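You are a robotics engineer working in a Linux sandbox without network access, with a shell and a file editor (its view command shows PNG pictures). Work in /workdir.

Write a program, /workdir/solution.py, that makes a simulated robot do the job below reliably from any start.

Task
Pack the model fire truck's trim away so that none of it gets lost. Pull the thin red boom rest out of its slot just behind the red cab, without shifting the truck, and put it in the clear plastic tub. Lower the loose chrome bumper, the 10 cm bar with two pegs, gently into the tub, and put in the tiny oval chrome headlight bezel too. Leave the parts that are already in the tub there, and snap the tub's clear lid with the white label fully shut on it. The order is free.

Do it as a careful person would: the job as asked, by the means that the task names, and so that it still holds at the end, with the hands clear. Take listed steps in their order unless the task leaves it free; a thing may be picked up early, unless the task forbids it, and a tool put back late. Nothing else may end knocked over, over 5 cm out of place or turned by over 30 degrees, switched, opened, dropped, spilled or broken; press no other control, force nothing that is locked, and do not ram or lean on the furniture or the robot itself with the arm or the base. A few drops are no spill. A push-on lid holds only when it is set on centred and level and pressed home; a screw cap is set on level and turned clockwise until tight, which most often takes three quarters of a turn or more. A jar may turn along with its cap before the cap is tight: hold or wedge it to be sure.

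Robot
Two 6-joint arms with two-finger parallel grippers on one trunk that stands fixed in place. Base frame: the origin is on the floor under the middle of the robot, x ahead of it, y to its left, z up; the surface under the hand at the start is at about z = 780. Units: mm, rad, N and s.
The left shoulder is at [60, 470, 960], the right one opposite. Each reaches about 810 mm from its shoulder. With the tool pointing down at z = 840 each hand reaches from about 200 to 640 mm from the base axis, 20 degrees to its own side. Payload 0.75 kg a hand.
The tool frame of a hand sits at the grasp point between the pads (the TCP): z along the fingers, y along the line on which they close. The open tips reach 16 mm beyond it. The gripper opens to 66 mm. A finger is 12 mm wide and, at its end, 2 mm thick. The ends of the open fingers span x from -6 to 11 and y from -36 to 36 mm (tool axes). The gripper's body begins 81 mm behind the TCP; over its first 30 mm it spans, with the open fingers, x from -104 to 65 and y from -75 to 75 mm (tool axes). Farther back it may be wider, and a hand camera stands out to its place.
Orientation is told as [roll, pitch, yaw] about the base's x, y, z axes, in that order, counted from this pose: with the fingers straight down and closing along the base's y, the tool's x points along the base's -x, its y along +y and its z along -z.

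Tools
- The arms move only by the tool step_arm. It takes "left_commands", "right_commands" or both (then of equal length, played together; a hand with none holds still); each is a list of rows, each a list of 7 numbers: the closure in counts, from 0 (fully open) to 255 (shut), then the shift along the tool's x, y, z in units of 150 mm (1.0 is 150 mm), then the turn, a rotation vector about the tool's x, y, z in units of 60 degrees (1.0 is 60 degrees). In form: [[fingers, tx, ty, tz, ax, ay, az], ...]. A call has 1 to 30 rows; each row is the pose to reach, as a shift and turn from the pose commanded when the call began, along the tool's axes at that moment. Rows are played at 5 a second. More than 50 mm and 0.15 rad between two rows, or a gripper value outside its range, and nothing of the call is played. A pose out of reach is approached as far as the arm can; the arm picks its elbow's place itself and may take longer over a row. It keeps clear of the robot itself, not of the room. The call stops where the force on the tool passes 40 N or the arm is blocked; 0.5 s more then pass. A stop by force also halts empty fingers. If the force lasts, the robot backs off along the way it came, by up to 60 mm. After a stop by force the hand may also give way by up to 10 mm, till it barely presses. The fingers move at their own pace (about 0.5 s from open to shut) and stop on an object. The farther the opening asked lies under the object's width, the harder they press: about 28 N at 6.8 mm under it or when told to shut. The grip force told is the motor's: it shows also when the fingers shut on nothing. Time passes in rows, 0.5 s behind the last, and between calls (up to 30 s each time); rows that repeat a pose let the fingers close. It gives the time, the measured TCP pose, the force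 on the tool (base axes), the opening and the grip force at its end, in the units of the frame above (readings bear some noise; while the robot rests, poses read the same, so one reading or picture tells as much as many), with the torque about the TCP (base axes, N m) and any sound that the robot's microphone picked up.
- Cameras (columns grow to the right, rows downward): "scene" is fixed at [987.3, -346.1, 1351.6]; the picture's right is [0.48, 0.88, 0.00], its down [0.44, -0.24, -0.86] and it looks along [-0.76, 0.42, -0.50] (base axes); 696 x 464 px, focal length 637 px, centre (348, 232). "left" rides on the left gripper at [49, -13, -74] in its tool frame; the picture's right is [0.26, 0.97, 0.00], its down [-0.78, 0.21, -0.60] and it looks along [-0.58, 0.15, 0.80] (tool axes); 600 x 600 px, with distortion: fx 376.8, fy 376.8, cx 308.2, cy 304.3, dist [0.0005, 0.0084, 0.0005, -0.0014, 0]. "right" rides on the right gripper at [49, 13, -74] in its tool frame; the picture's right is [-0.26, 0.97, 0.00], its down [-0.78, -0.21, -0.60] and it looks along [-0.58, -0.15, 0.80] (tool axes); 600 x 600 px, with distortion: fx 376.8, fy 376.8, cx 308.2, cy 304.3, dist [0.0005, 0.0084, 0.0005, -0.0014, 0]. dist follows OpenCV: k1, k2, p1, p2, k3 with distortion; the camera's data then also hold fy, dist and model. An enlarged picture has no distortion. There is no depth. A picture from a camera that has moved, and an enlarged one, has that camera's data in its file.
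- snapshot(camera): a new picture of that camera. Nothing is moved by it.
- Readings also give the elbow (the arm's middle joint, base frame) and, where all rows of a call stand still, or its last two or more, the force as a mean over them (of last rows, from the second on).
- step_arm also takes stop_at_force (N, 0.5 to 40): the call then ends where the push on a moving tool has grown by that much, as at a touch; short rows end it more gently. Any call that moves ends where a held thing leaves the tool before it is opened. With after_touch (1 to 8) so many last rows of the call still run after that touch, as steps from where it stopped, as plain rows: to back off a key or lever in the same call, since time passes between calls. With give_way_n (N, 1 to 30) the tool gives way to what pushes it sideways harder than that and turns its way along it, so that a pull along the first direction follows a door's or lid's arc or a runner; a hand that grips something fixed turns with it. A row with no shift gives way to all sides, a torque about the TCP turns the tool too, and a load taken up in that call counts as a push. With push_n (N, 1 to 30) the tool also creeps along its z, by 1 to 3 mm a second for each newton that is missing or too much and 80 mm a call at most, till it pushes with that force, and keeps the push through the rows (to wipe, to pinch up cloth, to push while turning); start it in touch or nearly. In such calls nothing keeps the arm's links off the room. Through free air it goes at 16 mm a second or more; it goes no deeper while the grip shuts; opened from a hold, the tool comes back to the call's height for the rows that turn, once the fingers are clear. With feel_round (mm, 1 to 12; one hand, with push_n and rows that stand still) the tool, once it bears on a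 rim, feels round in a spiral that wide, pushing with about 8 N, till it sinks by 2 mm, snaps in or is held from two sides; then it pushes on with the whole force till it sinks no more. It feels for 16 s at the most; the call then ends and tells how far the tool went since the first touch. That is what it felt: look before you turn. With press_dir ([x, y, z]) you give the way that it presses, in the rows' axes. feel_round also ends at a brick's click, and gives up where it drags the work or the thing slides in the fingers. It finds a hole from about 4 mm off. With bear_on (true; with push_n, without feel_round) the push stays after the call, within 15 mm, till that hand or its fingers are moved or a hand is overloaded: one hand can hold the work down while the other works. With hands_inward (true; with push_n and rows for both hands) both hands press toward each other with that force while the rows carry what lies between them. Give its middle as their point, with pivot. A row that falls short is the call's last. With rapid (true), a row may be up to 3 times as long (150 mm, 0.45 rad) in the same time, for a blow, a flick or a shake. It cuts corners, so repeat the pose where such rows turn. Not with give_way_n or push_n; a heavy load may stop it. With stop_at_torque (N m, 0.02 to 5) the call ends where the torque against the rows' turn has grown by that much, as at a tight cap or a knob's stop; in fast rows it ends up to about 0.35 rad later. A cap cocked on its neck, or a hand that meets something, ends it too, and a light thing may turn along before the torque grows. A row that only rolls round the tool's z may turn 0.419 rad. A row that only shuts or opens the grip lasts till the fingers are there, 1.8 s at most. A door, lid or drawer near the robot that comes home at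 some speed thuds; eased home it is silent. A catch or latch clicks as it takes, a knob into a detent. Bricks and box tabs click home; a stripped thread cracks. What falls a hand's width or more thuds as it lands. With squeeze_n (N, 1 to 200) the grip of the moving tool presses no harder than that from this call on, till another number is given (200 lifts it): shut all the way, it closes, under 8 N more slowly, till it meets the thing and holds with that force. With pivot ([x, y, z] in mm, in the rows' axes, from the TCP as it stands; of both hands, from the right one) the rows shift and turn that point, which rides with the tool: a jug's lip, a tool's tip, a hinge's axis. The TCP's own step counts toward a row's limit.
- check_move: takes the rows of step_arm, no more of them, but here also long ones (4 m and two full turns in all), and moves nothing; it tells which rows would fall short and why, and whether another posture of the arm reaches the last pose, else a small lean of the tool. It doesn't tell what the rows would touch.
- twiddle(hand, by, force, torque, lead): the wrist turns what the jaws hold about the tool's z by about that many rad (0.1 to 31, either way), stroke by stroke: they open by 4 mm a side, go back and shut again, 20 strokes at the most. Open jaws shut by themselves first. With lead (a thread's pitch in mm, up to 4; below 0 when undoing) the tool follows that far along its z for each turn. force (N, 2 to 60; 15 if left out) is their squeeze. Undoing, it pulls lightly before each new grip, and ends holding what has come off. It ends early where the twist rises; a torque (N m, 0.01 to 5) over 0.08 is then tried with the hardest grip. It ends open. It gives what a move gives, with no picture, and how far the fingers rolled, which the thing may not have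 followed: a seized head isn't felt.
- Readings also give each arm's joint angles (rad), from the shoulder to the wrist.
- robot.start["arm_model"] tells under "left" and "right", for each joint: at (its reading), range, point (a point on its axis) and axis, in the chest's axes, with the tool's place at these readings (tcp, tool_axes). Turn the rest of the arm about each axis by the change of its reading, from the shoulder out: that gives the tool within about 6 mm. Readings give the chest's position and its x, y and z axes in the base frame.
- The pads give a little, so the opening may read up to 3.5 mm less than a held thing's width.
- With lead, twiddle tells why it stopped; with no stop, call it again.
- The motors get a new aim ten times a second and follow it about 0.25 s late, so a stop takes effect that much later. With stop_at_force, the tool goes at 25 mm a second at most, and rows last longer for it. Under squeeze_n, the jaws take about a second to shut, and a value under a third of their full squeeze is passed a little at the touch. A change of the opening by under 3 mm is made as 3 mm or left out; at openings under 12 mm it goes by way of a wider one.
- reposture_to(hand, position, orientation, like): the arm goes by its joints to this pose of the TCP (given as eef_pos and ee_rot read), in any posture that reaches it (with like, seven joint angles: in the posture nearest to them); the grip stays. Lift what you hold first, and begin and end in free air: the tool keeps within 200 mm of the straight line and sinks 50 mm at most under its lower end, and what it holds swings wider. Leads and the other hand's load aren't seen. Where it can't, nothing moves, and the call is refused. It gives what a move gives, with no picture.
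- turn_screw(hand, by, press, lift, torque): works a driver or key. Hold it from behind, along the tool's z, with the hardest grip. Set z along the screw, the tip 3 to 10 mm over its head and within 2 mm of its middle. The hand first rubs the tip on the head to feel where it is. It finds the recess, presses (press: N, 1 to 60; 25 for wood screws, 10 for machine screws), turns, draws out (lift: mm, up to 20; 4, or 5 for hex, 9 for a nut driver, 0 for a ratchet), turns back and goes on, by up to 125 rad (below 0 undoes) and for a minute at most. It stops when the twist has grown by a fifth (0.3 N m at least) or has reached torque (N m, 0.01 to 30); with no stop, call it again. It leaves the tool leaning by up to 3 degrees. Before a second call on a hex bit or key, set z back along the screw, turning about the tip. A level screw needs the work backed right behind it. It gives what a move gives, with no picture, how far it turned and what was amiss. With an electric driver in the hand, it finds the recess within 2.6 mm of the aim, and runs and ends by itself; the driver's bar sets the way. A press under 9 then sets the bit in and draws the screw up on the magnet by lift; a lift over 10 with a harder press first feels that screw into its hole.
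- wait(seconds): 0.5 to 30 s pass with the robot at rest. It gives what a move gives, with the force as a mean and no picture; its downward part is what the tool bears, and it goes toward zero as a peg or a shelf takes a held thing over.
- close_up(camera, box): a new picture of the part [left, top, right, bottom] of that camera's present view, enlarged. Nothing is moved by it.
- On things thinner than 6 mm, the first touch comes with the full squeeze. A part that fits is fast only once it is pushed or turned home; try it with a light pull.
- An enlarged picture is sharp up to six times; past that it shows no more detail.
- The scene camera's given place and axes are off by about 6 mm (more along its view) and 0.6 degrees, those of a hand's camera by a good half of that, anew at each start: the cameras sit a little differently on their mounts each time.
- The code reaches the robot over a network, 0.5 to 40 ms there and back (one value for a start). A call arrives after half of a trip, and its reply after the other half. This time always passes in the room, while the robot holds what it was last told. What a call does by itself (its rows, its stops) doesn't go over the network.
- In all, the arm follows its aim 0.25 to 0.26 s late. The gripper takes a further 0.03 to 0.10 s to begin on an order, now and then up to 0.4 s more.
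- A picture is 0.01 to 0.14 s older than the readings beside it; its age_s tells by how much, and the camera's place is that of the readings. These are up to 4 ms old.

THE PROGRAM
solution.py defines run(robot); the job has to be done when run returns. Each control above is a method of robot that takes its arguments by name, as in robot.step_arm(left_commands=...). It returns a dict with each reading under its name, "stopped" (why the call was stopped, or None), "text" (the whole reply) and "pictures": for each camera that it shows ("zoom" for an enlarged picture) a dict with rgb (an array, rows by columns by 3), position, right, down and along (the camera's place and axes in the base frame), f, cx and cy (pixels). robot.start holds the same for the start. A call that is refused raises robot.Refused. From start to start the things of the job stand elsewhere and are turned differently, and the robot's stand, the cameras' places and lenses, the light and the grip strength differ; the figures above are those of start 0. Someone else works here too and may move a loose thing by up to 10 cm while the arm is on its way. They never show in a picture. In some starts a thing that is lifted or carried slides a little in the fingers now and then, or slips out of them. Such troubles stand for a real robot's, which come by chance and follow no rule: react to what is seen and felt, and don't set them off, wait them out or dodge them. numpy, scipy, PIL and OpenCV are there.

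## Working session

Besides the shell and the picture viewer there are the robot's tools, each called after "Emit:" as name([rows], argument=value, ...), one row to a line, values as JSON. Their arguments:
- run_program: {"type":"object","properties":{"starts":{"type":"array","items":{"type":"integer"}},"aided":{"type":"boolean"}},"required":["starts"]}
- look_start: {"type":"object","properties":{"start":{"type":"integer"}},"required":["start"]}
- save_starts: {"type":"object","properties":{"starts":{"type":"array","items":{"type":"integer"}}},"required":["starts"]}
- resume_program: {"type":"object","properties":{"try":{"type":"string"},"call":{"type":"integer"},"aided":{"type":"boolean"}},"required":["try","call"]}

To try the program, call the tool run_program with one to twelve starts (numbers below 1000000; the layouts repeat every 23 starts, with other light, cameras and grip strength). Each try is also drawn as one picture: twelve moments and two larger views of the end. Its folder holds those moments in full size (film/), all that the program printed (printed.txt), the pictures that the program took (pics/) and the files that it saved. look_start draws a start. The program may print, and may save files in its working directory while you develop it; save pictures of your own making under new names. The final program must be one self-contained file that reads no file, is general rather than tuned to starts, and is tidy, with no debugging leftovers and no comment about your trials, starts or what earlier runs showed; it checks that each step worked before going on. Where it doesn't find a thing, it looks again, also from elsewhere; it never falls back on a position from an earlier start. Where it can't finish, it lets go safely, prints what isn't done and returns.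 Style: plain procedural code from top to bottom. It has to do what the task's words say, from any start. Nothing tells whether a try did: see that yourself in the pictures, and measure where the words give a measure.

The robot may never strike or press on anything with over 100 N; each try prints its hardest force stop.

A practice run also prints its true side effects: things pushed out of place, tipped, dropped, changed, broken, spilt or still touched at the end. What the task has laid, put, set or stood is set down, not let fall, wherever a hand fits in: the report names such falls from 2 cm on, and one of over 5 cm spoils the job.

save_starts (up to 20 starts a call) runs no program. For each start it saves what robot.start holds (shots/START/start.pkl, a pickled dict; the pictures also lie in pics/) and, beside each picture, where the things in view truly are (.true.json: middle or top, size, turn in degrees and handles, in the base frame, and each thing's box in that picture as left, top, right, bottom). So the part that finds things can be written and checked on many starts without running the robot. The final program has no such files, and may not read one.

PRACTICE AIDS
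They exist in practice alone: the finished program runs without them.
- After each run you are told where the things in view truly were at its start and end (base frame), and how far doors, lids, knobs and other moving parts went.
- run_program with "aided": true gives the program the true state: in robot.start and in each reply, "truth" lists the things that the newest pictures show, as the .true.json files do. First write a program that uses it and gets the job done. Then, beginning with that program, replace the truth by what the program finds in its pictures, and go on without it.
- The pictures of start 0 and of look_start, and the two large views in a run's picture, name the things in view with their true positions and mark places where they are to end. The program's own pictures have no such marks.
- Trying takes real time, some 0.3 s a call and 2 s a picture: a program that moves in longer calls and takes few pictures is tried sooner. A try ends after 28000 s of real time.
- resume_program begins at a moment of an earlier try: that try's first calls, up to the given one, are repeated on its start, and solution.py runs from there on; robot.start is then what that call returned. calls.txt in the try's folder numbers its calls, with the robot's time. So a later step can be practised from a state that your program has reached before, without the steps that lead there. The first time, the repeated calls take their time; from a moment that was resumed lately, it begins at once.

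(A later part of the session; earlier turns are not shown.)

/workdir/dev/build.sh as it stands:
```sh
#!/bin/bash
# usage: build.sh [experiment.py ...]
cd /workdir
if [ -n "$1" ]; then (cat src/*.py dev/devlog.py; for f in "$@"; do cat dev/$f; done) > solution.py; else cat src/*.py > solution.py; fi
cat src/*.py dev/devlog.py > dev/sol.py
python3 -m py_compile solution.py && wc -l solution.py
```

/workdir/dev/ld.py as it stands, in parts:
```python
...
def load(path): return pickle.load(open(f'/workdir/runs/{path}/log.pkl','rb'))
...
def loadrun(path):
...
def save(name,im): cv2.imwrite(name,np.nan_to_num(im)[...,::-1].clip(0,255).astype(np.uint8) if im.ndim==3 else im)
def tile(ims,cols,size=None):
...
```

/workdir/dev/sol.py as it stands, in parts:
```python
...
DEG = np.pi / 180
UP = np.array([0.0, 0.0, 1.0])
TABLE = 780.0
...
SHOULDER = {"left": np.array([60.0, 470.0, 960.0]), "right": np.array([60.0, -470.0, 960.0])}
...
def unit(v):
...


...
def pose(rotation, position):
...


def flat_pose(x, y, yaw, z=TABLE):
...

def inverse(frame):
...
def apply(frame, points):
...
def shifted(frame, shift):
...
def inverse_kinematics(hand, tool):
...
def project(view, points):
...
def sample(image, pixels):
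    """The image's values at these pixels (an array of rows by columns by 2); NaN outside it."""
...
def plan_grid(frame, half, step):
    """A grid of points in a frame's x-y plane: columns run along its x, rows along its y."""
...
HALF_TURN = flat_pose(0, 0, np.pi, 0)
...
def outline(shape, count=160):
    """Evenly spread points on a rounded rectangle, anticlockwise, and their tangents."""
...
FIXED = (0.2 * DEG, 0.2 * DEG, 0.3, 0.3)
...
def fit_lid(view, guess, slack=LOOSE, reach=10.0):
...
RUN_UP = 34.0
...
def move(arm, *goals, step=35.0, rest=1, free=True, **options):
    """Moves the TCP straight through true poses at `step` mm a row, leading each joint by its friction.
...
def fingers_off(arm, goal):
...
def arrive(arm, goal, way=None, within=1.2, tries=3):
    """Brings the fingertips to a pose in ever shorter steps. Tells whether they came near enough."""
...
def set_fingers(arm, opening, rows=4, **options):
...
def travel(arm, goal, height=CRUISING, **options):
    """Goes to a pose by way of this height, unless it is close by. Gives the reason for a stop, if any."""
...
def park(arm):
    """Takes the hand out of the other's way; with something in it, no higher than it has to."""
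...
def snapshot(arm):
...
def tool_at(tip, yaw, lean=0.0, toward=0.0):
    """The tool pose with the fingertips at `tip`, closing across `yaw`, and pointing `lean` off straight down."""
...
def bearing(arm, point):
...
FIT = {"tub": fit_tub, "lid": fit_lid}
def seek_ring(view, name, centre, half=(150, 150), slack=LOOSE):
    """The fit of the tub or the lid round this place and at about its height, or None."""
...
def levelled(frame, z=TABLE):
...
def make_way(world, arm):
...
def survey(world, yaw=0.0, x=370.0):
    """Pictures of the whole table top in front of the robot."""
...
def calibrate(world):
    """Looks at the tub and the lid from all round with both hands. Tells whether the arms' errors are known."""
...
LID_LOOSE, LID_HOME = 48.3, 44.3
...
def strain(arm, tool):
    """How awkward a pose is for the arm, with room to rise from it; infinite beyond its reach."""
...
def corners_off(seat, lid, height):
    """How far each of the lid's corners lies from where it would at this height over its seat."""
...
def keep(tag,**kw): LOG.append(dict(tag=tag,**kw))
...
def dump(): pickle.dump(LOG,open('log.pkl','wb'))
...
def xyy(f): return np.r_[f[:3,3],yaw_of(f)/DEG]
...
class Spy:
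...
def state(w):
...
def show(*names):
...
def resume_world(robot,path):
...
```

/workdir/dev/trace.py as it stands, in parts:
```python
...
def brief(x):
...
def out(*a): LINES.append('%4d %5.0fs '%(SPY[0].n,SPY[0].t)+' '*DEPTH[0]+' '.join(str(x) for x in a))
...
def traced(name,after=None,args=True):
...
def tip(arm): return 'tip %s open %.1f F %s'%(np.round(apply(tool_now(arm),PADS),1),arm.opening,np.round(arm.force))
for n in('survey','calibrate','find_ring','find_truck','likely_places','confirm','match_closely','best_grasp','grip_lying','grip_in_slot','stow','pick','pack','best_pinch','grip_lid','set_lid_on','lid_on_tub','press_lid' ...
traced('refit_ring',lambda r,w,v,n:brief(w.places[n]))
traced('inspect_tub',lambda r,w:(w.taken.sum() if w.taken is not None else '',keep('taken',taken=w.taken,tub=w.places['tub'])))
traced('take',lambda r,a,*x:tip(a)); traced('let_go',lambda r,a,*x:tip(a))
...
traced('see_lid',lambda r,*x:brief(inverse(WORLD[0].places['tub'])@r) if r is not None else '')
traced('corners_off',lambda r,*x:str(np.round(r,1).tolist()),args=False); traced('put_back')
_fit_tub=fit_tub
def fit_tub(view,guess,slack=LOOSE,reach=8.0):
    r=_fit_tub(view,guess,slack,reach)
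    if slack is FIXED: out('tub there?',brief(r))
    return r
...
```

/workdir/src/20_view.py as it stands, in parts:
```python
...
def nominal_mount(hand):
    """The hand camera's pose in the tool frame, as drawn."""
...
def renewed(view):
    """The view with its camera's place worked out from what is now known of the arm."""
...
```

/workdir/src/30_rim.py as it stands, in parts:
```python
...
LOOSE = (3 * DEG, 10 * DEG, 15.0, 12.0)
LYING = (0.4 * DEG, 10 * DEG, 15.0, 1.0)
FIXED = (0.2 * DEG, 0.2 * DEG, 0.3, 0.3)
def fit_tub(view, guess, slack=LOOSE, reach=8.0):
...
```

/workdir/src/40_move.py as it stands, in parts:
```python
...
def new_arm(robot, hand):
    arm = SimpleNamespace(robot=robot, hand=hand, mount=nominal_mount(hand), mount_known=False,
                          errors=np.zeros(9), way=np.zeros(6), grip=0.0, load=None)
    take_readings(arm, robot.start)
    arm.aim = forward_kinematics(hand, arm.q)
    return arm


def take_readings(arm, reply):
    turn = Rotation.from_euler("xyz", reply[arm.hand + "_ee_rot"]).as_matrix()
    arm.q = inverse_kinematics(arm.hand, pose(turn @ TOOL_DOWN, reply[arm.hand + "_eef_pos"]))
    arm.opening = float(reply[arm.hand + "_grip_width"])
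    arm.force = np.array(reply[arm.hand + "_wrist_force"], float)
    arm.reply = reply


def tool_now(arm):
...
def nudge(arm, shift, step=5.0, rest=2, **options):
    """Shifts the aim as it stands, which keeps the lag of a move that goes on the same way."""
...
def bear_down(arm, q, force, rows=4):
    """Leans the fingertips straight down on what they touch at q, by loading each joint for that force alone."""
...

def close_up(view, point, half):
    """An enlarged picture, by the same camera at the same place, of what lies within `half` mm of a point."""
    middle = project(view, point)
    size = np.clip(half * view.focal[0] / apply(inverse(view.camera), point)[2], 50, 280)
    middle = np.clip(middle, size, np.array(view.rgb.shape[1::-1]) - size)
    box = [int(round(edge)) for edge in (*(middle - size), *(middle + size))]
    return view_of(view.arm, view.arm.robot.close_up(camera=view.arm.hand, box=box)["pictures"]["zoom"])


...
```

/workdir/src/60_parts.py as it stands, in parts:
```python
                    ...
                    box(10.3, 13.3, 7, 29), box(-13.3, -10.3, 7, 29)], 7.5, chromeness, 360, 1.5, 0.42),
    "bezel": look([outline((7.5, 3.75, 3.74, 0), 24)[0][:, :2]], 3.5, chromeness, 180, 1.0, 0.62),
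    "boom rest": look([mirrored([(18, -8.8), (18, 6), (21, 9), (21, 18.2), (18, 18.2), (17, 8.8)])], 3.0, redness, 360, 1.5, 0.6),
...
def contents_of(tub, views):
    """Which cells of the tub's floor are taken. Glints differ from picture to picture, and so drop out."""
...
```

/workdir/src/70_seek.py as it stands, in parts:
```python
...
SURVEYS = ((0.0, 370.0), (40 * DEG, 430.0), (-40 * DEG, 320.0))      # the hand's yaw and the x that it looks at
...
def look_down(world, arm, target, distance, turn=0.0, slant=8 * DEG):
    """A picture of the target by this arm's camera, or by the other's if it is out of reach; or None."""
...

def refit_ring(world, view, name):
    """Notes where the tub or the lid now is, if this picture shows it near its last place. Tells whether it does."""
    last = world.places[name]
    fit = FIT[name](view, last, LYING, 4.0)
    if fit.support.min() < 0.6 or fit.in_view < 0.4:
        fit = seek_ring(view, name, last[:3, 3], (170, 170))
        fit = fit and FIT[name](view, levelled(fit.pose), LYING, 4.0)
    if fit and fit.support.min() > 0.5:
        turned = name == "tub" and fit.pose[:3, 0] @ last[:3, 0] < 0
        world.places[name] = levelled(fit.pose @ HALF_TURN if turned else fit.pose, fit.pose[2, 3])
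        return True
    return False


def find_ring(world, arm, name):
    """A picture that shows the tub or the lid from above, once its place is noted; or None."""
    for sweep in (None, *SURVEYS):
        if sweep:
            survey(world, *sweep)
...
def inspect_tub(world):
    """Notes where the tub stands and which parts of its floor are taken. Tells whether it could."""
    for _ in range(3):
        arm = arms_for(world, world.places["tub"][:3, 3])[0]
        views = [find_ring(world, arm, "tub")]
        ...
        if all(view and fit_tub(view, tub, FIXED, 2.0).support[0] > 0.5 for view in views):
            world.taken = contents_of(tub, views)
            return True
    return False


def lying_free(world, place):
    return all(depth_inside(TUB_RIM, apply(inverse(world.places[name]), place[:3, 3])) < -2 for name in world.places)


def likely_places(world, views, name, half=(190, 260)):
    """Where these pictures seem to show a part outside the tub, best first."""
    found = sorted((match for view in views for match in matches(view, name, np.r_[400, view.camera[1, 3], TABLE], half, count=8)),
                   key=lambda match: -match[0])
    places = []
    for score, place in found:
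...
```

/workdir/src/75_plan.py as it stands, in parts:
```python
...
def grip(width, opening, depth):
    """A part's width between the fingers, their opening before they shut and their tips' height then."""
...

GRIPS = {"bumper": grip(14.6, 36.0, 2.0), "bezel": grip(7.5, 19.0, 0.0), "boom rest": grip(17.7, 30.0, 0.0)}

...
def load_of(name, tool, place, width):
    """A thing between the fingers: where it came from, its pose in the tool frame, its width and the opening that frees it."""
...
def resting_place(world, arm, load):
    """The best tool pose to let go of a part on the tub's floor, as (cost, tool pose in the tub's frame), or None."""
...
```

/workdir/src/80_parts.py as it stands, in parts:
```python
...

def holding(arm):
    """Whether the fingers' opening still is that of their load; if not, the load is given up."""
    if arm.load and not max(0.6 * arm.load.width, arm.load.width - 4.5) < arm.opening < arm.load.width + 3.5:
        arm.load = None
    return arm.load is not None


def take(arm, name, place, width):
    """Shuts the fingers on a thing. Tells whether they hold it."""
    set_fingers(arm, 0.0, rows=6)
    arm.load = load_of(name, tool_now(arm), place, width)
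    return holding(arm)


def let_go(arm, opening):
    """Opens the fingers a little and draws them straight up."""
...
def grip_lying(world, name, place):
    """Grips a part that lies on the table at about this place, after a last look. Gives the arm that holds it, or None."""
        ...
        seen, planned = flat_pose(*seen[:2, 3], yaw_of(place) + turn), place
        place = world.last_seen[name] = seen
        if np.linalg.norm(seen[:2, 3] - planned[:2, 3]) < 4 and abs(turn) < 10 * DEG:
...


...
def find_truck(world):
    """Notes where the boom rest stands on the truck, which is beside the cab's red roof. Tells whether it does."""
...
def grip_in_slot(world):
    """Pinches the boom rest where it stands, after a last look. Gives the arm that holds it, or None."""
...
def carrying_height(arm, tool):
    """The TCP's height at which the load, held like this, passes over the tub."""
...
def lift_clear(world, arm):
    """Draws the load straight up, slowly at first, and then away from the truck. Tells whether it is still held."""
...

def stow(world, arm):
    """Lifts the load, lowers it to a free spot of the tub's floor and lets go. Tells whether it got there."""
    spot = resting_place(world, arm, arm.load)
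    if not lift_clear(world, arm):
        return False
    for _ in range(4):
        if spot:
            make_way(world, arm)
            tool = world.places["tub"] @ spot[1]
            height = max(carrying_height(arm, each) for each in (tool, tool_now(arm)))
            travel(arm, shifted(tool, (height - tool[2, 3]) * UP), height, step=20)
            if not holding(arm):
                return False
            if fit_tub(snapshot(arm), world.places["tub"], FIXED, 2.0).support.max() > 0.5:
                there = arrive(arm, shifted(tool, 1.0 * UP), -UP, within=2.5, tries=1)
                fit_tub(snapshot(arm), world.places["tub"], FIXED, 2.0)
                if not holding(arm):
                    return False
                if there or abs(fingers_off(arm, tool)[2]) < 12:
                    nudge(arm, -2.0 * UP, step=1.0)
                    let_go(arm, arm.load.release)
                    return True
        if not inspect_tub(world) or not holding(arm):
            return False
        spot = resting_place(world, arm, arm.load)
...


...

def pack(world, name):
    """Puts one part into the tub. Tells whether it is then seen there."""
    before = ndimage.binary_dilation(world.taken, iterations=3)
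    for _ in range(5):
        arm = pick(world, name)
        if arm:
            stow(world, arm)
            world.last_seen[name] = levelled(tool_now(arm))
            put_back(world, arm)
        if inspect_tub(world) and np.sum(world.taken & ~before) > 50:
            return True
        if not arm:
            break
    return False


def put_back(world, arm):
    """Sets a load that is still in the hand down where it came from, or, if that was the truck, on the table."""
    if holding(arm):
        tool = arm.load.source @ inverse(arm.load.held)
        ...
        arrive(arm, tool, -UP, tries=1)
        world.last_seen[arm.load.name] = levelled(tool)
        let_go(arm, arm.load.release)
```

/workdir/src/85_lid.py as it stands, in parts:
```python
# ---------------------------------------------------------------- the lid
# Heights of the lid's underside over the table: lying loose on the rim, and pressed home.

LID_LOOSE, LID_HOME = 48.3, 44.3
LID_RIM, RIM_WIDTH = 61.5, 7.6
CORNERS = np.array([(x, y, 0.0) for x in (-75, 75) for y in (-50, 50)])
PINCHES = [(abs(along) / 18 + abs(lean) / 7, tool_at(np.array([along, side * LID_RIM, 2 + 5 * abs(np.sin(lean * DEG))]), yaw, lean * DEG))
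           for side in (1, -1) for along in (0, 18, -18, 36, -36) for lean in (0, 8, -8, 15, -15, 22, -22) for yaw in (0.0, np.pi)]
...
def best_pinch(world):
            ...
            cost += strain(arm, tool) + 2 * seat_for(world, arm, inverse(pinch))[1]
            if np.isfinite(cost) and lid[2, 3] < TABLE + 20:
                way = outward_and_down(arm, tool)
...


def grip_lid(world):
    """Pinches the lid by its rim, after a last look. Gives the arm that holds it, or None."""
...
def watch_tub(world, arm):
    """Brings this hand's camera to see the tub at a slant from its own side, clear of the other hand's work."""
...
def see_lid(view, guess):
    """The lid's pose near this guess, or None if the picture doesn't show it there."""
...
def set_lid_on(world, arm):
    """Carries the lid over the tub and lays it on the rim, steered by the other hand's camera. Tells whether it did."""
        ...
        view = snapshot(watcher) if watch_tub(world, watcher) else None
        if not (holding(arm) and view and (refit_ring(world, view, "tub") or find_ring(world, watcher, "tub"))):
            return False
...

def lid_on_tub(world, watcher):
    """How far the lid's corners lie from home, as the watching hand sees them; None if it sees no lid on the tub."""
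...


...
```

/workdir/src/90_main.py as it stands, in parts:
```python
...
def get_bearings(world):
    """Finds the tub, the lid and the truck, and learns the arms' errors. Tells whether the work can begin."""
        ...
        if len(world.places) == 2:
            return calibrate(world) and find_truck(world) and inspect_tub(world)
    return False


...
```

```bash
cd /workdir; cat > dev/exp_i.py <<'E'
LID_EDGE=(94.0,66.0,52.0,0.0)
def fingertip_at(arm, point):
    tools = [tool_at(point, bearing(arm, point), lean * DEG, bearing(arm, point)) for lean in (0, 8, 16, 24)]
    return min(tools, key=lambda each: strain(arm, each) + 8 * (1 + each[2, 2]))
def nudge_lid(world, arm):
    lid = world.places["lid"]
    low = unit(lid[:3, 2] * (1, 1, 0))
    edge = apply(lid, outline(LID_EDGE)[0])
    edge = edge[np.argmin(unit(edge - lid[:3, 3]) @ low)]
    tool = fingertip_at(arm, edge - 6 * UP - 3 * low)
    print('low',low,'edge',edge)
    travel(arm, shifted(tool, 60 * UP - RUN_UP * low))
    set_fingers(arm, 0.0)
    print(arrive(arm, tool, low, tries=1),fingers_off(arm,tool))
    move(arm, shifted(tool, -12 * low), shifted(tool, 60 * UP - 12 * low), step=10)
def run(robot):
    robot=Spy(robot); robot.start.setdefault('pictures',{}); w=resume_world(robot,RUN); L=w.arms['left']; R=w.arms['right']
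    try:
        tub=levelled(w.places['lid'])
        def look(s):
            v=snapshot(R); l=max((fit_lid(v,shifted(tub@k,48*UP)) for k in(np.eye(4),HALF_TURN)),key=lambda f:f.support.min()); l=fit_lid(v,l.pose,reach=3.0)
            print(s,xyy(l.pose),corners_off(levelled(l.pose),l.pose,LID_HOME)[:,2]); show('tub lid','parts tub'); w.places['lid']=l.pose; return corners_off(levelled(l.pose),l.pose,LID_HOME)[:,2].max()
        for k in range(3):
            if look('look')<4: break
            nudge_lid(w,L); park(L)
    finally:
        keep('state',**state(w)); dump()
RUN='022_start1'
E
dev/build.sh exp_i.py
```

```text
1584 solution.py
```

Emit:
resume_program(try="runs/022_start1", call=186, aided=true)

```text
start 1: the program ran to its end; ended at 378 s after 11 calls; force stops 0; side effects: none; picture: runs/025_start1/film.png
truly, at the start (base frame, mm): boom rest middle [638.0, 53.0, 854.0], turned -89.0 degrees; parts tub middle [378.0, 47.0, 805.0], turned 162.0 degrees; chrome bumper middle [458.0, 224.0, 792.0], turned 156.0 degrees; headlight bezel middle [248.0, 230.0, 782.0], turned -175.0 degrees; model extinguisher middle [386.0, 89.0, 785.0], turned 168.0 degrees; dusting brush middle [507.0, -684.0, 785.0], turned -89.0 degrees; model extinguisher middle [407.0, 81.0, 785.0], turned 158.0 degrees; roof beacon middle [362.0, 37.0, 786.0], turned 158.0 degrees; roof beacon middle [392.0, 25.0, 786.0], turned 158.0 degrees; cement brush middle [545.0, -661.0, 783.0], turned -92.0 degrees; wide paint brush middle [580.0, -662.0, 784.0], turned -86.0 degrees; fine paint brush middle [612.0, -661.0, 783.0], turned -89.0 degrees; wax tin middle [555.0, -480.0, 787.0], turned -90.0 degrees; front left wheel middle [595.0, 104.0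, 804.0], turned to -0.0 degrees (shut 0.0, open 360.0); truck cab middle [637.0, 128.0, 841.0], turned -89.0 degrees; sanding block middle [600.0, -850.0, 791.0], turned -20.0 degrees
truly, at the end (base frame, mm): boom rest middle [346.0, 72.0, 783.0], turned 138.0 degrees; parts tub middle [372.0, 47.0, 805.0], turned 163.0 degrees; chrome bumper middle [363.0, -6.0, 794.0], turned -93.0 degrees; tub lid middle [371.0, 47.0, 829.0], turned -17.0 degrees; roof beacon middle [390.0, 24.0, 786.0], turned 151.0 degrees; roof beacon middle [360.0, 36.0, 786.0], turned 159.0 degrees; clothes peg leg middle [521.0, 590.0, 790.0], turned to -0.0 degrees (shut 0.0, open 14.0); clothes peg middle [520.0, 585.0, 784.0], turned -95.0 degrees; clothes peg leg middle [550.0, 590.0, 790.0], turned to -0.0 degrees (shut 0.0, open 14.0); clothes peg middle [550.0, 585.0, 784.0], turned -87.0 degrees; model fire truck middle [640.0, -50.0, 824.0], turned -89.0 degrees; clothes peg leg middle [579.0, 590.0, 790.0], turned to -0.0 degrees (shut 0.0, open 14.0); clothes peg middle [580.0, 585.0, 784.0], turned -79.0 degrees; front left wheel middle [595.0, 103.0, 804.0], turned to 1.3 degrees (shut 0.0, open 360.0); truck cab middle [637.0, 128.0, 841.0], turned -89.0 degrees
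truly, parts that move: front left wheel turns from 0 (shut) to 360 (open) degrees: -0 at the start, -0 to 1.3 on the way, 1.3 at the end; clothes peg leg turns from 0 (shut) to 14 (open) degrees: -0 at the start, -0 to -0 on the way, -0 at the end; clothes peg leg turns from 0 (shut) to 14 (open) degrees: -0 at the start, -0 to -0 on the way, -0 at the end; clothes peg leg turns from 0 (shut) to 14 (open) degrees: -0 at the start, -0 to -0 on the way, -0 at the end
look [378.1  47.  829.3  72.7] [5.5 3.6 6.4 4.5]
     truth tub lid ([376.0, 47.0, 832.0], -18.0, 1, [827.0, 837.0])
     truth parts tub ([375.0, 47.0, 805.0], 162.0, 0, [780.0, 830.0])
low [-1. -0.  0.] edge [447.3  47.3 830.7]
True [-0.1 -0.7 -0.6]
look [373.1  47.7 826.8  73.5] [2.  2.1 3.  3.1]
     truth tub lid ([371.0, 47.0, 829.0], -17.0, 0, [826.0, 833.0])
     truth parts tub ([372.0, 47.0, 805.0], 163.0, 0, [780.0, 830.0])
```

Emit:
resume_program(try="runs/022_start1", call=289, aided=true)

```text
start 1: the program ran to its end; ended at 544 s after 11 calls; force stops 2, the hardest at 40 N; side effects: none; picture: runs/026_start1/film.png
truly, at the start (base frame, mm): boom rest middle [638.0, 53.0, 854.0], turned -89.0 degrees; parts tub middle [378.0, 47.0, 805.0], turned 162.0 degrees; chrome bumper middle [458.0, 224.0, 792.0], turned 156.0 degrees; headlight bezel middle [248.0, 230.0, 782.0], turned -175.0 degrees; model extinguisher middle [386.0, 89.0, 785.0], turned 168.0 degrees; dusting brush middle [507.0, -684.0, 785.0], turned -89.0 degrees; model extinguisher middle [407.0, 81.0, 785.0], turned 158.0 degrees; roof beacon middle [362.0, 37.0, 786.0], turned 158.0 degrees; roof beacon middle [392.0, 25.0, 786.0], turned 158.0 degrees; cement brush middle [545.0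, -661.0, 783.0], turned -92.0 degrees; wide paint brush middle [580.0, -662.0, 784.0], turned -86.0 degrees; fine paint brush middle [612.0, -661.0, 783.0], turned -89.0 degrees; wax tin middle [555.0, -480.0, 787.0], turned -90.0 degrees; front left wheel middle [595.0, 104.0, 804.0], turned to -0.0 degrees (shut 0.0, open 360.0); truck cab middle [637.0, 128.0, 841.0], turned -89.0 degrees; sanding block middle [600.0, -850.0, 791.0], turned -20.0 degrees
truly, at the end (base frame, mm): boom rest middle [358.0, 72.0, 783.0], turned 155.0 degrees; parts tub middle [380.0, 47.0, 805.0], turned 163.0 degrees; chrome bumper middle [368.0, -7.0, 794.0], turned -93.0 degrees; tub lid middle [380.0, 47.0, 829.0], turned -17.0 degrees; roof beacon middle [397.0, 24.0, 786.0], turned 155.0 degrees; roof beacon middle [366.0, 36.0, 786.0], turned 163.0 degrees; clothes peg leg middle [521.0, 590.0, 790.0], turned to -0.0 degrees (shut 0.0, open 14.0); clothes peg middle [520.0, 585.0, 784.0], turned -95.0 degrees; clothes peg leg middle [550.0, 590.0, 790.0], turned to -0.0 degrees (shut 0.0, open 14.0); model fire truck middle [640.0, -50.0, 824.0], turned -89.0 degrees; clothes peg middle [550.0, 585.0, 784.0], turned -87.0 degrees; clothes peg leg middle [579.0, 590.0, 790.0], turned to -0.0 degrees (shut 0.0, open 14.0); front left wheel middle [595.0, 103.0, 804.0], turned to 1.3 degrees (shut 0.0, open 360.0); clothes peg middle [580.0, 585.0, 784.0], turned -79.0 degrees; truck cab middle [637.0, 128.0, 841.0], turned -89.0 degrees
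truly, parts that move: front left wheel turns from 0 (shut) to 360 (open) degrees: -0 at the start, -0 to 1.3 on the way, 1.3 at the end; clothes peg leg turns from 0 (shut) to 14 (open) degrees: -0 at the start, -0 to -0 on the way, -0 at the end; clothes peg leg turns from 0 (shut) to 14 (open) degrees: -0 at the start, -0 to -0 on the way, -0 at the end; clothes peg leg turns from 0 (shut) to 14 (open) degrees: -0 at the start, -0 to -0 on the way, -0 at the end; clothes peg leg turns from 0 (shut) to 14 (open) degrees: -0 at the start, -0 to -0 on the way, -0 at the end
look [382.6  49.4 829.3  73.3] [3.5 3.  6.9 6.4]
     truth tub lid ([381.0, 49.0, 832.0], -17.0, 1, [827.0, 837.0])
     truth parts tub ([380.0, 47.0, 805.0], 163.0, 0, [780.0, 830.0])
low [-0.5 -0.9  0. ] edge [432.1 131.6 831.5]
True [-0.2  0.7  0.1]
look [381.7  47.  826.7  73.5] [2.  2.  2.9 2.9]
     truth tub lid ([380.0, 47.0, 829.0], -17.0, 0, [826.0, 833.0])
     truth parts tub ([380.0, 47.0, 805.0], 163.0, 0, [780.0, 830.0])
```

```bash
cd /workdir/dev; cat > t30.py <<'E'
from ld import *
R=loadrun('022_start5'); ims=[]
def crop(v,p,h):
    g=plan_grid(flat_pose(p[0],p[1],0,p[2]),(h,h),0.3); return sample(v.rgb.astype(np.float32),project(v,g))
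vs=[v for v in R.V if v.tag=='grip_lying']
ims+=[vs[0].rgb,vs[1].rgb]
vs=[v for v in R.V if v.tag in('inspect_tub','find_ring')]
print(len(vs))
for v in vs[12:16]:
    px=project(v,np.array([412,33,795.])).astype(int); x,y=np.clip(px,110,490); ims.append(cv2.resize(v.rgb[y-110:y+110,x-110:x+110],(600,600),interpolation=cv2.INTER_CUBIC))
save('m1.png',tile(ims,3,430))
E
python3 t30.py
```

```text
32
```

View /workdir/dev/m1.png

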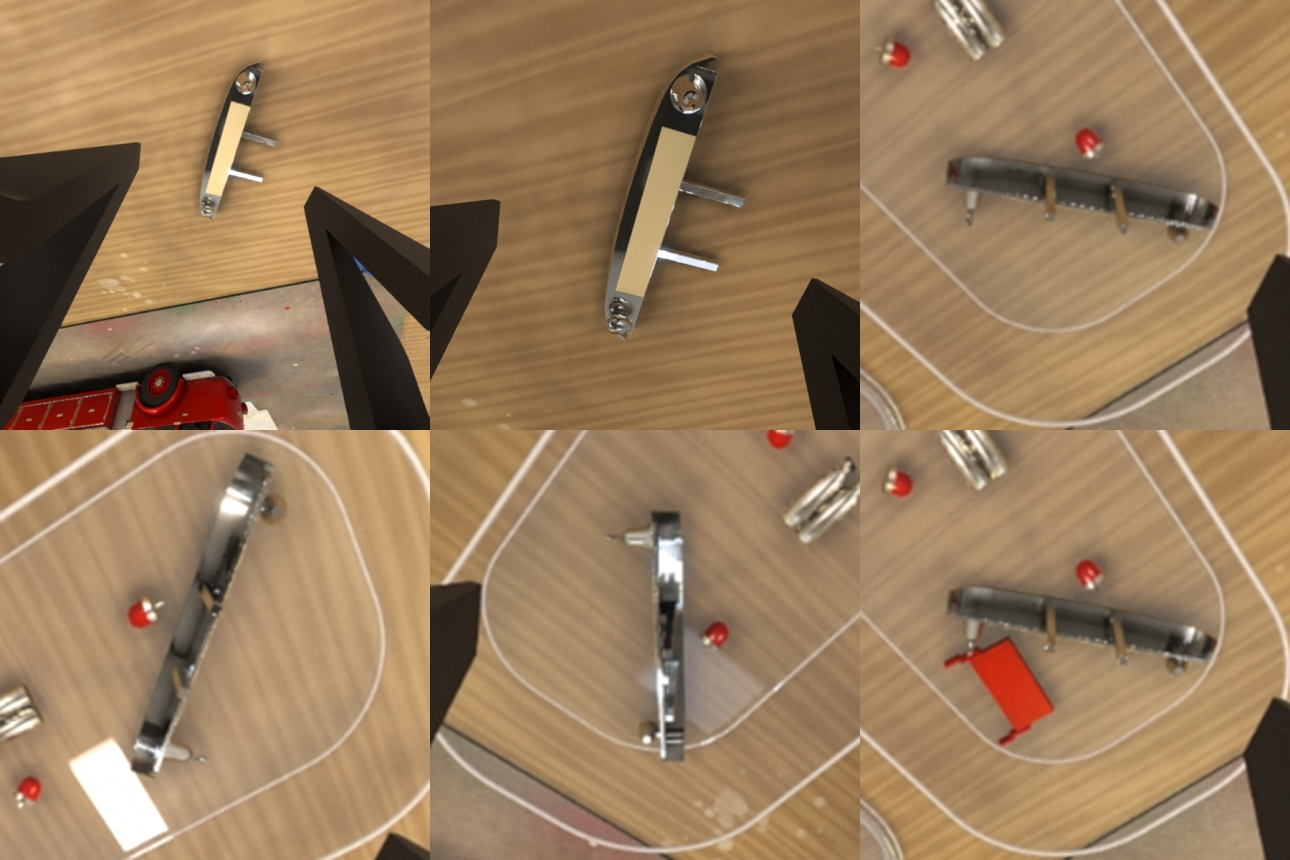

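```bash
cd /workdir; cat > dev/ed.py <<'E'
def sub(path, old, new, count=1):
    path='/workdir/'+path
    s=open(path).read(); assert old in s, (path, old); open(path,'w').write(s.replace(old,new,count))
def replace_def(path, name, new):
    """replace a top-level def (up to the next top-level statement)"""
    import re
    path='/workdir/'+path
    s=open(path).read(); i=s.index('\ndef '+name+'(')+1
    m=re.search(r'\n\n\n(?=\S)',s[i:]); j=i+m.start()+1 if m else len(s)
    open(path,'w').write(s[:i]+new.strip('\n')+'\n'+s[j:] if new else s[:i]+s[j+2:])
E
python3 - <<'E'
import sys; sys.path.insert(0,'dev')
from ed import *
replace_def('src/20_view.py','view_of','''
def plain_view(picture):
    """A picture with its lens and the camera's place as told."""
    axes = Rotation.from_matrix(np.array([picture["right"], picture["down"], picture["along"]]).T)
    dist = picture.get("dist")
    return SimpleNamespace(rgb=np.ascontiguousarray(picture["rgb"]), shade=np.array(picture["rgb"], np.float32),
                           focal=np.array([picture["f"], picture.get("fy") or picture["f"]]),
                           centre=np.array([picture["cx"], picture["cy"]]),
                           dist=np.zeros(5) if dist is None else np.asarray(dist, float),
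                           camera=pose(axes.as_matrix(), picture["position"]))


def view_of(arm, picture):
    """A hand's picture, with the joint readings behind it and the fingers' opening."""
    view = plain_view(picture)
    view.arm, view.opening, view.shade = arm, arm.opening, None
    view.q = inverse_kinematics(arm.hand, view.camera @ inverse(nominal_mount(arm.hand)))
    return renewed(view)
''')
replace_def('src/40_move.py','close_up','''
def box_round(view, point, half):
    """The part of a picture that shows what lies within `half` mm of a point."""
    shape = np.array(view.rgb.shape[1::-1])
    size = np.clip(half * view.focal[0] / apply(inverse(view.camera), point)[2], 50, 0.47 * shape.min())
    middle = np.clip(project(view, point), size, shape - size)
    return [int(round(edge)) for edge in (*(middle - size), *(middle + size))]


def close_up(view, point, half):
    """An enlarged picture of a point's surroundings, by the same hand at the same place."""
    arm = view.arm
    return view_of(arm, arm.robot.close_up(camera=arm.hand, box=box_round(view, point, half))["pictures"]["zoom"])


def from_afar(robot, point, half):
    """An enlarged picture of a point's surroundings by the fixed camera."""
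    box = box_round(plain_view(robot.start["pictures"]["scene"]), point, half)
    return plain_view(robot.close_up(camera="scene", box=box)["pictures"]["zoom"])
''')
sub('src/40_move.py','way=np.zeros(6), grip=0.0, load=None)','way=np.zeros(6), grip=0.0, load=None, snaps=0)')
sub('src/40_move.py','''    arm.force = np.array(reply[arm.hand + "_wrist_force"], float)
    arm.reply = reply
''','''    arm.force = np.array(reply[arm.hand + "_wrist_force"], float)
    arm.reply = reply
''')
sub('src/40_move.py','''    take_readings(arm, reply)
    arm.aim = aims[-1]
''','''    take_readings(arm, reply)
    arm.snaps += any(line.startswith("heard") and "snap" in line for line in reply["text"].splitlines())
    arm.aim = aims[-1]
''')
sub('src/30_rim.py','LYING = (','ANYHOW = (20 * DEG, 10 * DEG, 15.0, 20.0)\nLYING = (')
sub('src/60_parts.py','''    "bezel": look(''','''    "bumper on its face": look([box(-47, 47, -4.5, 4.5)], 12.0, chromeness, 180, 1.5, 0.6),
    "bezel": look(''')
replace_def('src/70_seek.py','refit_ring','''
def refit_ring(world, view, name):
    """Notes where the tub or the lid now is, if this picture shows it near its last place. Tells whether it does.

    The lid may also lie on the tub or lean on it."""
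    last = world.places[name]
    fit = FIT[name](view, last, LYING, 4.0)
    for height in (0.0,) if name == "tub" else (0.0, 48.0, 24.0):
        if fit.support.min() < 0.6 or fit.in_view < 0.4:
            found = seek_ring(view, name, np.r_[last[:2, 3], TABLE + height], (170, 170), ANYHOW if height else LOOSE)
            fit = FIT[name](view, levelled(found.pose) if name == "tub" else found.pose, LYING, 4.0) if found else fit
    if fit.support.min() < 0.5 or fit.in_view < 0.4:
        return False
    if name == "tub":
        fit.pose = levelled(fit.pose if fit.pose[:3, 0] @ last[:3, 0] > 0 else fit.pose @ HALF_TURN, fit.pose[2, 3])
    world.places[name] = fit.pose
    return True
''')
sub('src/70_seek.py','''            world.taken = contents_of(tub, views)
            return True
    return False
''','''            world.taken = contents_of(tub, views)
            fit = seek_ring(from_afar(world.robot, tub[:3, 3] + 25 * UP, 125), "tub", tub[:3, 3])
            world.tub_from_afar = fit and fit.pose
            return True
    return False


def tub_in_place(world):
    """Whether the tub stands where it was last inspected, for all that the fixed camera can tell."""
    if world.tub_from_afar is None:
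        return True
    fit = fit_tub(from_afar(world.robot, world.places["tub"][:3, 3] + 25 * UP, 125), world.tub_from_afar, LYING, 4.0)
    return fit.support.max() > 0.45 and np.linalg.norm(fit.pose[:2, 3] - world.tub_from_afar[:2, 3]) < 6
''')
sub('src/75_plan.py','''GRIPS = {"bumper": grip(14.6, 36.0, 2.0), "bezel": grip(7.5, 19.0, 0.0), "boom rest": grip(17.7, 30.0, 0.0)}''',
'''GRIPS = {"bumper": grip(14.6, 36.0, 2.0), "bumper on its face": grip(12.0, 36.0, 2.0),
         "bezel": grip(7.5, 19.0, 0.0), "boom rest": grip(17.7, 30.0, 0.0)}''')
replace_def('src/80_parts.py','holding','''
def holding(arm):
    """Whether the fingers' opening still is that of their load; if not, the load is given up."""
    if arm.load and not 0.6 * arm.load.width < arm.opening < arm.load.width + 3.5:
        arm.load = None
    return arm.load is not None
''')
replace_def('src/80_parts.py','take','''
def take(arm, name, place, width):
    """Shuts the fingers on a thing of about this width. Tells whether they hold it."""
    set_fingers(arm, 0.0, rows=6)
    if 0.45 * width < arm.opening < width + 4:
        arm.load = load_of(name, tool_now(arm), place, arm.opening)
    return holding(arm)
''')
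replace_def('src/80_parts.py','stow','''
def stow(world, arm):
    """Lifts the load, lowers it to a free spot of the tub's floor and lets go. Tells whether it got there."""
    spot = resting_place(world, arm, arm.load)
    if not lift_clear(world, arm):
        return False
    for _ in range(3):
        make_way(world, arm)
        if spot and tub_in_place(world):
            now, tool = tool_now(arm), world.places["tub"] @ spot[1]
            height = max(carrying_height(arm, each) for each in (now, tool))
            up, over = (shifted(each, max(height - each[2, 3], 0) * UP) for each in (now, tool))
            move(arm, up, up, over, over, shifted(tool, (RUN_UP + 1) * UP), step=20)
            if holding(arm):
                arrive(arm, shifted(tool, UP), -UP, tries=1)
            if holding(arm) and abs(fingers_off(arm, tool)[2]) < 12 and tub_in_place(world):
                nudge(arm, -2.0 * UP, step=1.0)
                let_go(arm, arm.load.release)
                return True
        if not (holding(arm) and inspect_tub(world) and holding(arm)):
            return False
        spot = resting_place(world, arm, arm.load)
    return False
''')
replace_def('src/80_parts.py','pick','''
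def grip_where_seen(world, name, views, looks):
    """Grips a part at one of the places where these pictures seem to show it. Gives the arm, or None."""
    for each in looks:
        for place in likely_places(world, views, each):
            arm = grip_lying(world, each, place)
            world.last_seen[name] = world.last_seen.pop(each, world.last_seen.get(name))
            if arm:
                return arm
    return None


def pick(world, name):
    """Grips the part: where it was last seen, else wherever a new search shows it. Gives the arm, or None."""
    looks = [each for each in GRIPS if each.startswith(name)]
    arm = None
    if name == "boom rest":
        arm = grip_in_slot(world)
        if not arm and name not in world.last_seen and find_truck(world):
            arm = grip_in_slot(world)
    elif name not in world.last_seen:
        arm = grip_where_seen(world, name, world.first_views, looks[:1])
    for turn in (0, 70 * DEG) if world.last_seen.get(name) is not None else ():
        if not arm:
            place = world.last_seen[name][:3, 3]
            view = look_down(world, arms_for(world, place)[0], place, 340, turn)
            arm = view and grip_where_seen(world, name, [view], looks)
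    for sweep in SURVEYS:
        if not arm:
            survey(world, *sweep)
            arm = grip_where_seen(world, name, world.views, looks)
    return arm
''')
replace_def('src/80_parts.py','pack','''
def pack(world, name):
    """Puts one part into the tub. Tells whether it is then seen there."""
    before = ndimage.binary_dilation(world.taken, iterations=3)

    def seen_in_tub():
        return inspect_tub(world) and np.sum(world.taken & ~before) > 50

    for _ in range(6):
        arm = pick(world, name)
        if not arm:
            break
        stowed = stow(world, arm)
        world.last_seen[name] = levelled(tool_now(arm))
        put_back(world, arm)
        if stowed and seen_in_tub():
            return True
    return name in world.last_seen and seen_in_tub()
''')
s=open('src/85_lid.py').read()
s=s[:s.index('def lid_on_tub')]+'''def lid_on_tub(world):
    """The heights of the lid's corners over their home, as a hand sees them; None unless it lies on the tub."""
    for watcher in arms_for(world, world.places["lid"][:3, 3])[::-1]:
        make_way(world, watcher)
        lid = see_lid(snapshot(watcher), world.places["lid"]) if watch_tub(world, watcher) else None
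        if lid is not None:
            world.places["lid"] = lid
            heights = apply(lid, CORNERS)[:, 2] - TABLE - LID_HOME
            return heights if -3 < heights.min() and heights.max() < 11 else None
    return None


def fingertips_for(world, point):
    """The arm and the tool pose that best bring shut fingertips to this point from above."""
    options = [(arm, tool_at(point, bearing(arm, point), lean * DEG, bearing(arm, point)))
               for arm in arms_for(world, point) for lean in (0, 8, 16, 24)]
    return min(options, key=lambda each: strain(*each) + 30 * (1 + each[1][2, 2]))


def centre_lid(world):
    """Pushes a lid that is perched on the rim toward its low side, where it drops in."""
    lid = world.places["lid"]
    low = unit(lid[:3, 2] * (1, 1, 0))
    edge = apply(lid, outline(LID_EDGE)[0])
    arm, tool = fingertips_for(world, edge[np.argmin(unit(edge - lid[:3, 3]) @ low)] - 6 * UP - 3 * low)
    make_way(world, arm)
    travel(arm, shifted(tool, 60 * UP - RUN_UP * low))
    set_fingers(arm, 0.0)
    arrive(arm, tool, low, tries=1)
    move(arm, shifted(tool, -12 * low), shifted(tool, 60 * UP - 12 * low), step=10)


def press_lid(world):
    """Presses on the lid's middle with shut fingers, harder and harder, till it snaps. Tells whether it was heard to."""
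    arm, tool = fingertips_for(world, world.places["lid"][:3, 3] + 1.5 * UP)
    snaps = arm.snaps
    make_way(world, arm)
    travel(arm, shifted(tool, 50 * UP))
    set_fingers(arm, 0.0)
    if arrive(arm, shifted(tool, 2 * UP), within=2.0, tries=1):
        move(arm, shifted(tool, -2 * UP), step=2, free=False)
        touch = arm.q
        for force in range(4, 40, 3):
            if bear_down(arm, touch, force) or arm.snaps > snaps:
                break
        bear_down(arm, arm.q, 1.0)
    move(arm, shifted(tool_now(arm), 60 * UP), step=10)
    return arm.snaps > snaps


def snap_shut(world):
    """Centres the lid that lies on the tub and presses it home. Tells whether it was heard to snap and then lies level."""
    for _ in range(3):
        heights = lid_on_tub(world)
        for _ in range(2):
            if heights is not None and np.ptp(heights) > 1.8:
                centre_lid(world)
                heights = lid_on_tub(world)
        if heights is None or heights.max() > 5.5:
            return False
        if press_lid(world):
            heights = lid_on_tub(world)
            return heights is not None and heights.max() < 3.5
    return False


def shut_tub(world):
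    """Sets the lid on and presses it home. Tells whether it is seen to be shut."""
    for _ in range(6):
        if not find_ring(world, arms_for(world, world.places["lid"][:3, 3])[0], "lid"):
            return False
        arm = grip_lid(world)
        if arm:
            held = arm.load.held
            set_on = set_lid_on(world, arm)
            put_back(world, arm)
            if not set_on:
                world.places["lid"] = levelled(tool_now(arm) @ held)
            elif snap_shut(world):
                return True
    return False
'''
s=s.replace('''# Heights of the lid's underside over the table: lying loose on the rim, and pressed home.''','''# Heights of the lid's underside over the table: perched on the rim, and pressed home.''')
s=s.replace('''LID_RIM, RIM_WIDTH = 61.5, 7.6
''','''LID_RIM, RIM_WIDTH = 61.5, 7.6
LID_EDGE = (94.0, 66.0, 52.0, 0.0)
''').replace("lid[2, 3] < TABLE + 20","lid[2, 3] < TABLE + 8")
open('src/85_lid.py','w').write(s)
replace_def('src/90_main.py','run','''
def do_job(world, undone):
    """Packs the parts and shuts the tub, striking each step off the list when it is done."""
    if not get_bearings(world):
        return
    for name in ("bumper", "boom rest", "bezel"):
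        if pack(world, name):
            undone.remove(name)
    if shut_tub(world):
        undone.remove("lid")


def run(robot):
    world = SimpleNamespace(robot=robot, arms={hand: new_arm(robot, hand) for hand in SHOULDER}, places={}, sightings=[],
                            views=[], first_views=[], last_seen={}, truck=None, taken=None, tub_from_afar=None)
    undone = ["bumper", "boom rest", "bezel", "lid"]
    try:
        do_job(world, undone)
    except (robot.Refused, np.linalg.LinAlgError) as trouble:
        print("Stopped:", trouble)
    for arm in world.arms.values():
        put_back(world, arm)
        park(arm)
    print("Not done: " + ", ".join(undone) if undone else "The trim is in the tub and the lid is shut.")
''')
sub('src/90_main.py','''            return calibrate(world) and find_truck(world) and inspect_tub(world)
''','''            if not calibrate(world):
                return False
            world.first_views = [renewed(view) for view in world.views]
            return find_truck(world) and inspect_tub(world)
''')
E
grep -n "world.views" src/*.py; grep -n "heard" runs/022_start0/*.txt | head -3
```

```text
src/50_calib.py:137:    world.views = views
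src/80_parts.py:90:                          for view in world.views), key=lambda match: match[0])
src/80_parts.py:186:            arm = grip_where_seen(world, name, world.views, looks)
src/90_main.py:12:            world.first_views = [renewed(view) for view in world.views]
runs/022_start0/printed.txt:2: 202   380s       !! stopped None ['heard: snap']
runs/022_start0/trace.txt:121: 202   380s       !! stopped None ['heard: snap']
```

```bash
cd /workdir; python3 - <<'E'
import sys; sys.path.insert(0,'dev')
from ed import *
sub('src/80_parts.py','place = world.last_seen[name] = seen','place = world.last_seen = seen')
replace_def('src/80_parts.py','grip_where_seen','''
def grip_where_seen(world, views, looks):
    """Grips a part at one of the places where these pictures seem to show it. Gives the arm, or None."""
    for name in looks:
        for place in likely_places(world, views, name):
            arm = grip_lying(world, name, place)
            if arm:
                return arm
    return None
''')
replace_def('src/80_parts.py','pick','''
def pick(world, name):
    """Grips the part: where it was last seen, else wherever a new search shows it. Gives the arm, or None."""
    looks = [each for each in GRIPS if each.startswith(name)]
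    arm = None
    if name == "boom rest":
        arm = grip_in_slot(world)
        if not arm and world.last_seen is None and find_truck(world):
            arm = grip_in_slot(world)
    elif world.last_seen is None:
        arm = grip_where_seen(world, world.first_views, [name])
    for turn in (0, 70 * DEG):
        if not arm and world.last_seen is not None:
            place = world.last_seen[:3, 3]
            view = look_down(world, arms_for(world, place)[0], place, 340, turn)
            arm = view and grip_where_seen(world, [view], looks)
    for sweep in SURVEYS:
        if not arm:
            survey(world, *sweep)
            arm = grip_where_seen(world, world.views, looks)
    return arm
''')
sub('src/80_parts.py','''    for _ in range(6):
        arm = pick(world, name)''','''    world.last_seen = None
    for _ in range(6):
        arm = pick(world, name)''')
sub('src/80_parts.py','world.last_seen[name] = levelled(tool_now(arm))','world.last_seen = levelled(tool_now(arm))')
sub('src/80_parts.py','return name in world.last_seen and seen_in_tub()','return world.last_seen is not None and seen_in_tub()')
sub('src/80_parts.py','world.last_seen[arm.load.name] = levelled(tool)','world.last_seen = levelled(tool)')
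sub('src/90_main.py','last_seen={}','last_seen=None')
sub('dev/trace.py',"'lid_on_tub','press_lid',","'lid_on_tub','press_lid','centre_lid','snap_shut','tub_in_place',")
sub('dev/trace.py',"""traced('corners_off',lambda r,*x:str(np.round(r,1).tolist()),args=False); traced('put_back')""",
"""_from_afar=from_afar
def from_afar(*a):
    v=_from_afar(*a); keep('afar',rgb=v.rgb,plain={k:x for k,x in vars(v).items() if k not in('shade','rgb')},tub=WORLD[0].places['tub'],mark=WORLD[0].tub_from_afar); return v""")
sub('dev/trace.py',"""    if slack is FIXED: out('tub there?',brief(r))""","""    if slack is FIXED and r.support.min()<0.7: out('tub there?',brief(r))
    if not hasattr(view,'arm') and slack is LYING: out('afar',brief(r),np.round(r.pose[:3,3]-guess[:3,3],1))""")
sub('dev/trace.py',"traced('inspect_tub',lambda r,w:(w.taken.sum() if w.taken is not None else '',","traced('inspect_tub',lambda r,w:(brief(w.tub_from_afar),int(w.taken.sum()) if w.taken is not None else '',")
E
cat > dev/drop.py <<'E'


# ---- forced drops (development only)
PENDING={'bumper':1,'boom rest':1,'bezel':1,'lid':1}; RNG=[None]
_play=play
def play(arm,aims,**k):
    if RNG[0] is None: RNG[0]=np.random.default_rng(int(abs(arm.robot.start['left_eef_pos'][0]*10+arm.robot.start['left_wrist_force'][0]*1e3)))
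    far=np.linalg.norm(aims[-1][:2,3]-arm.aim[:2,3])
    if arm.load and PENDING.get(arm.load.name) and far>(110 if arm.load.name=='boom rest' else 60):
        PENDING[arm.load.name]-=1
        d=np.array([np.linalg.norm(a[:2,3]-arm.aim[:2,3]) for a in aims])/far
        n=int(np.argmax(d>RNG[0].uniform(0.05,0.9 if arm.load.name=='lid' else 0.55)))+1
        _play(arm,aims[:n],**k); arm.grip=255*(1-(arm.load.width+9)/66); _play(arm,[arm.aim]*4); arm.grip=255.0; _play(arm,[arm.aim]*4)
        out('   !! DROPPED',arm.load.name,tip(arm)); return 'dropped'
    return _play(arm,aims,**k)
E
dev/build.sh trace.py
```

```text
1717 solution.py
```

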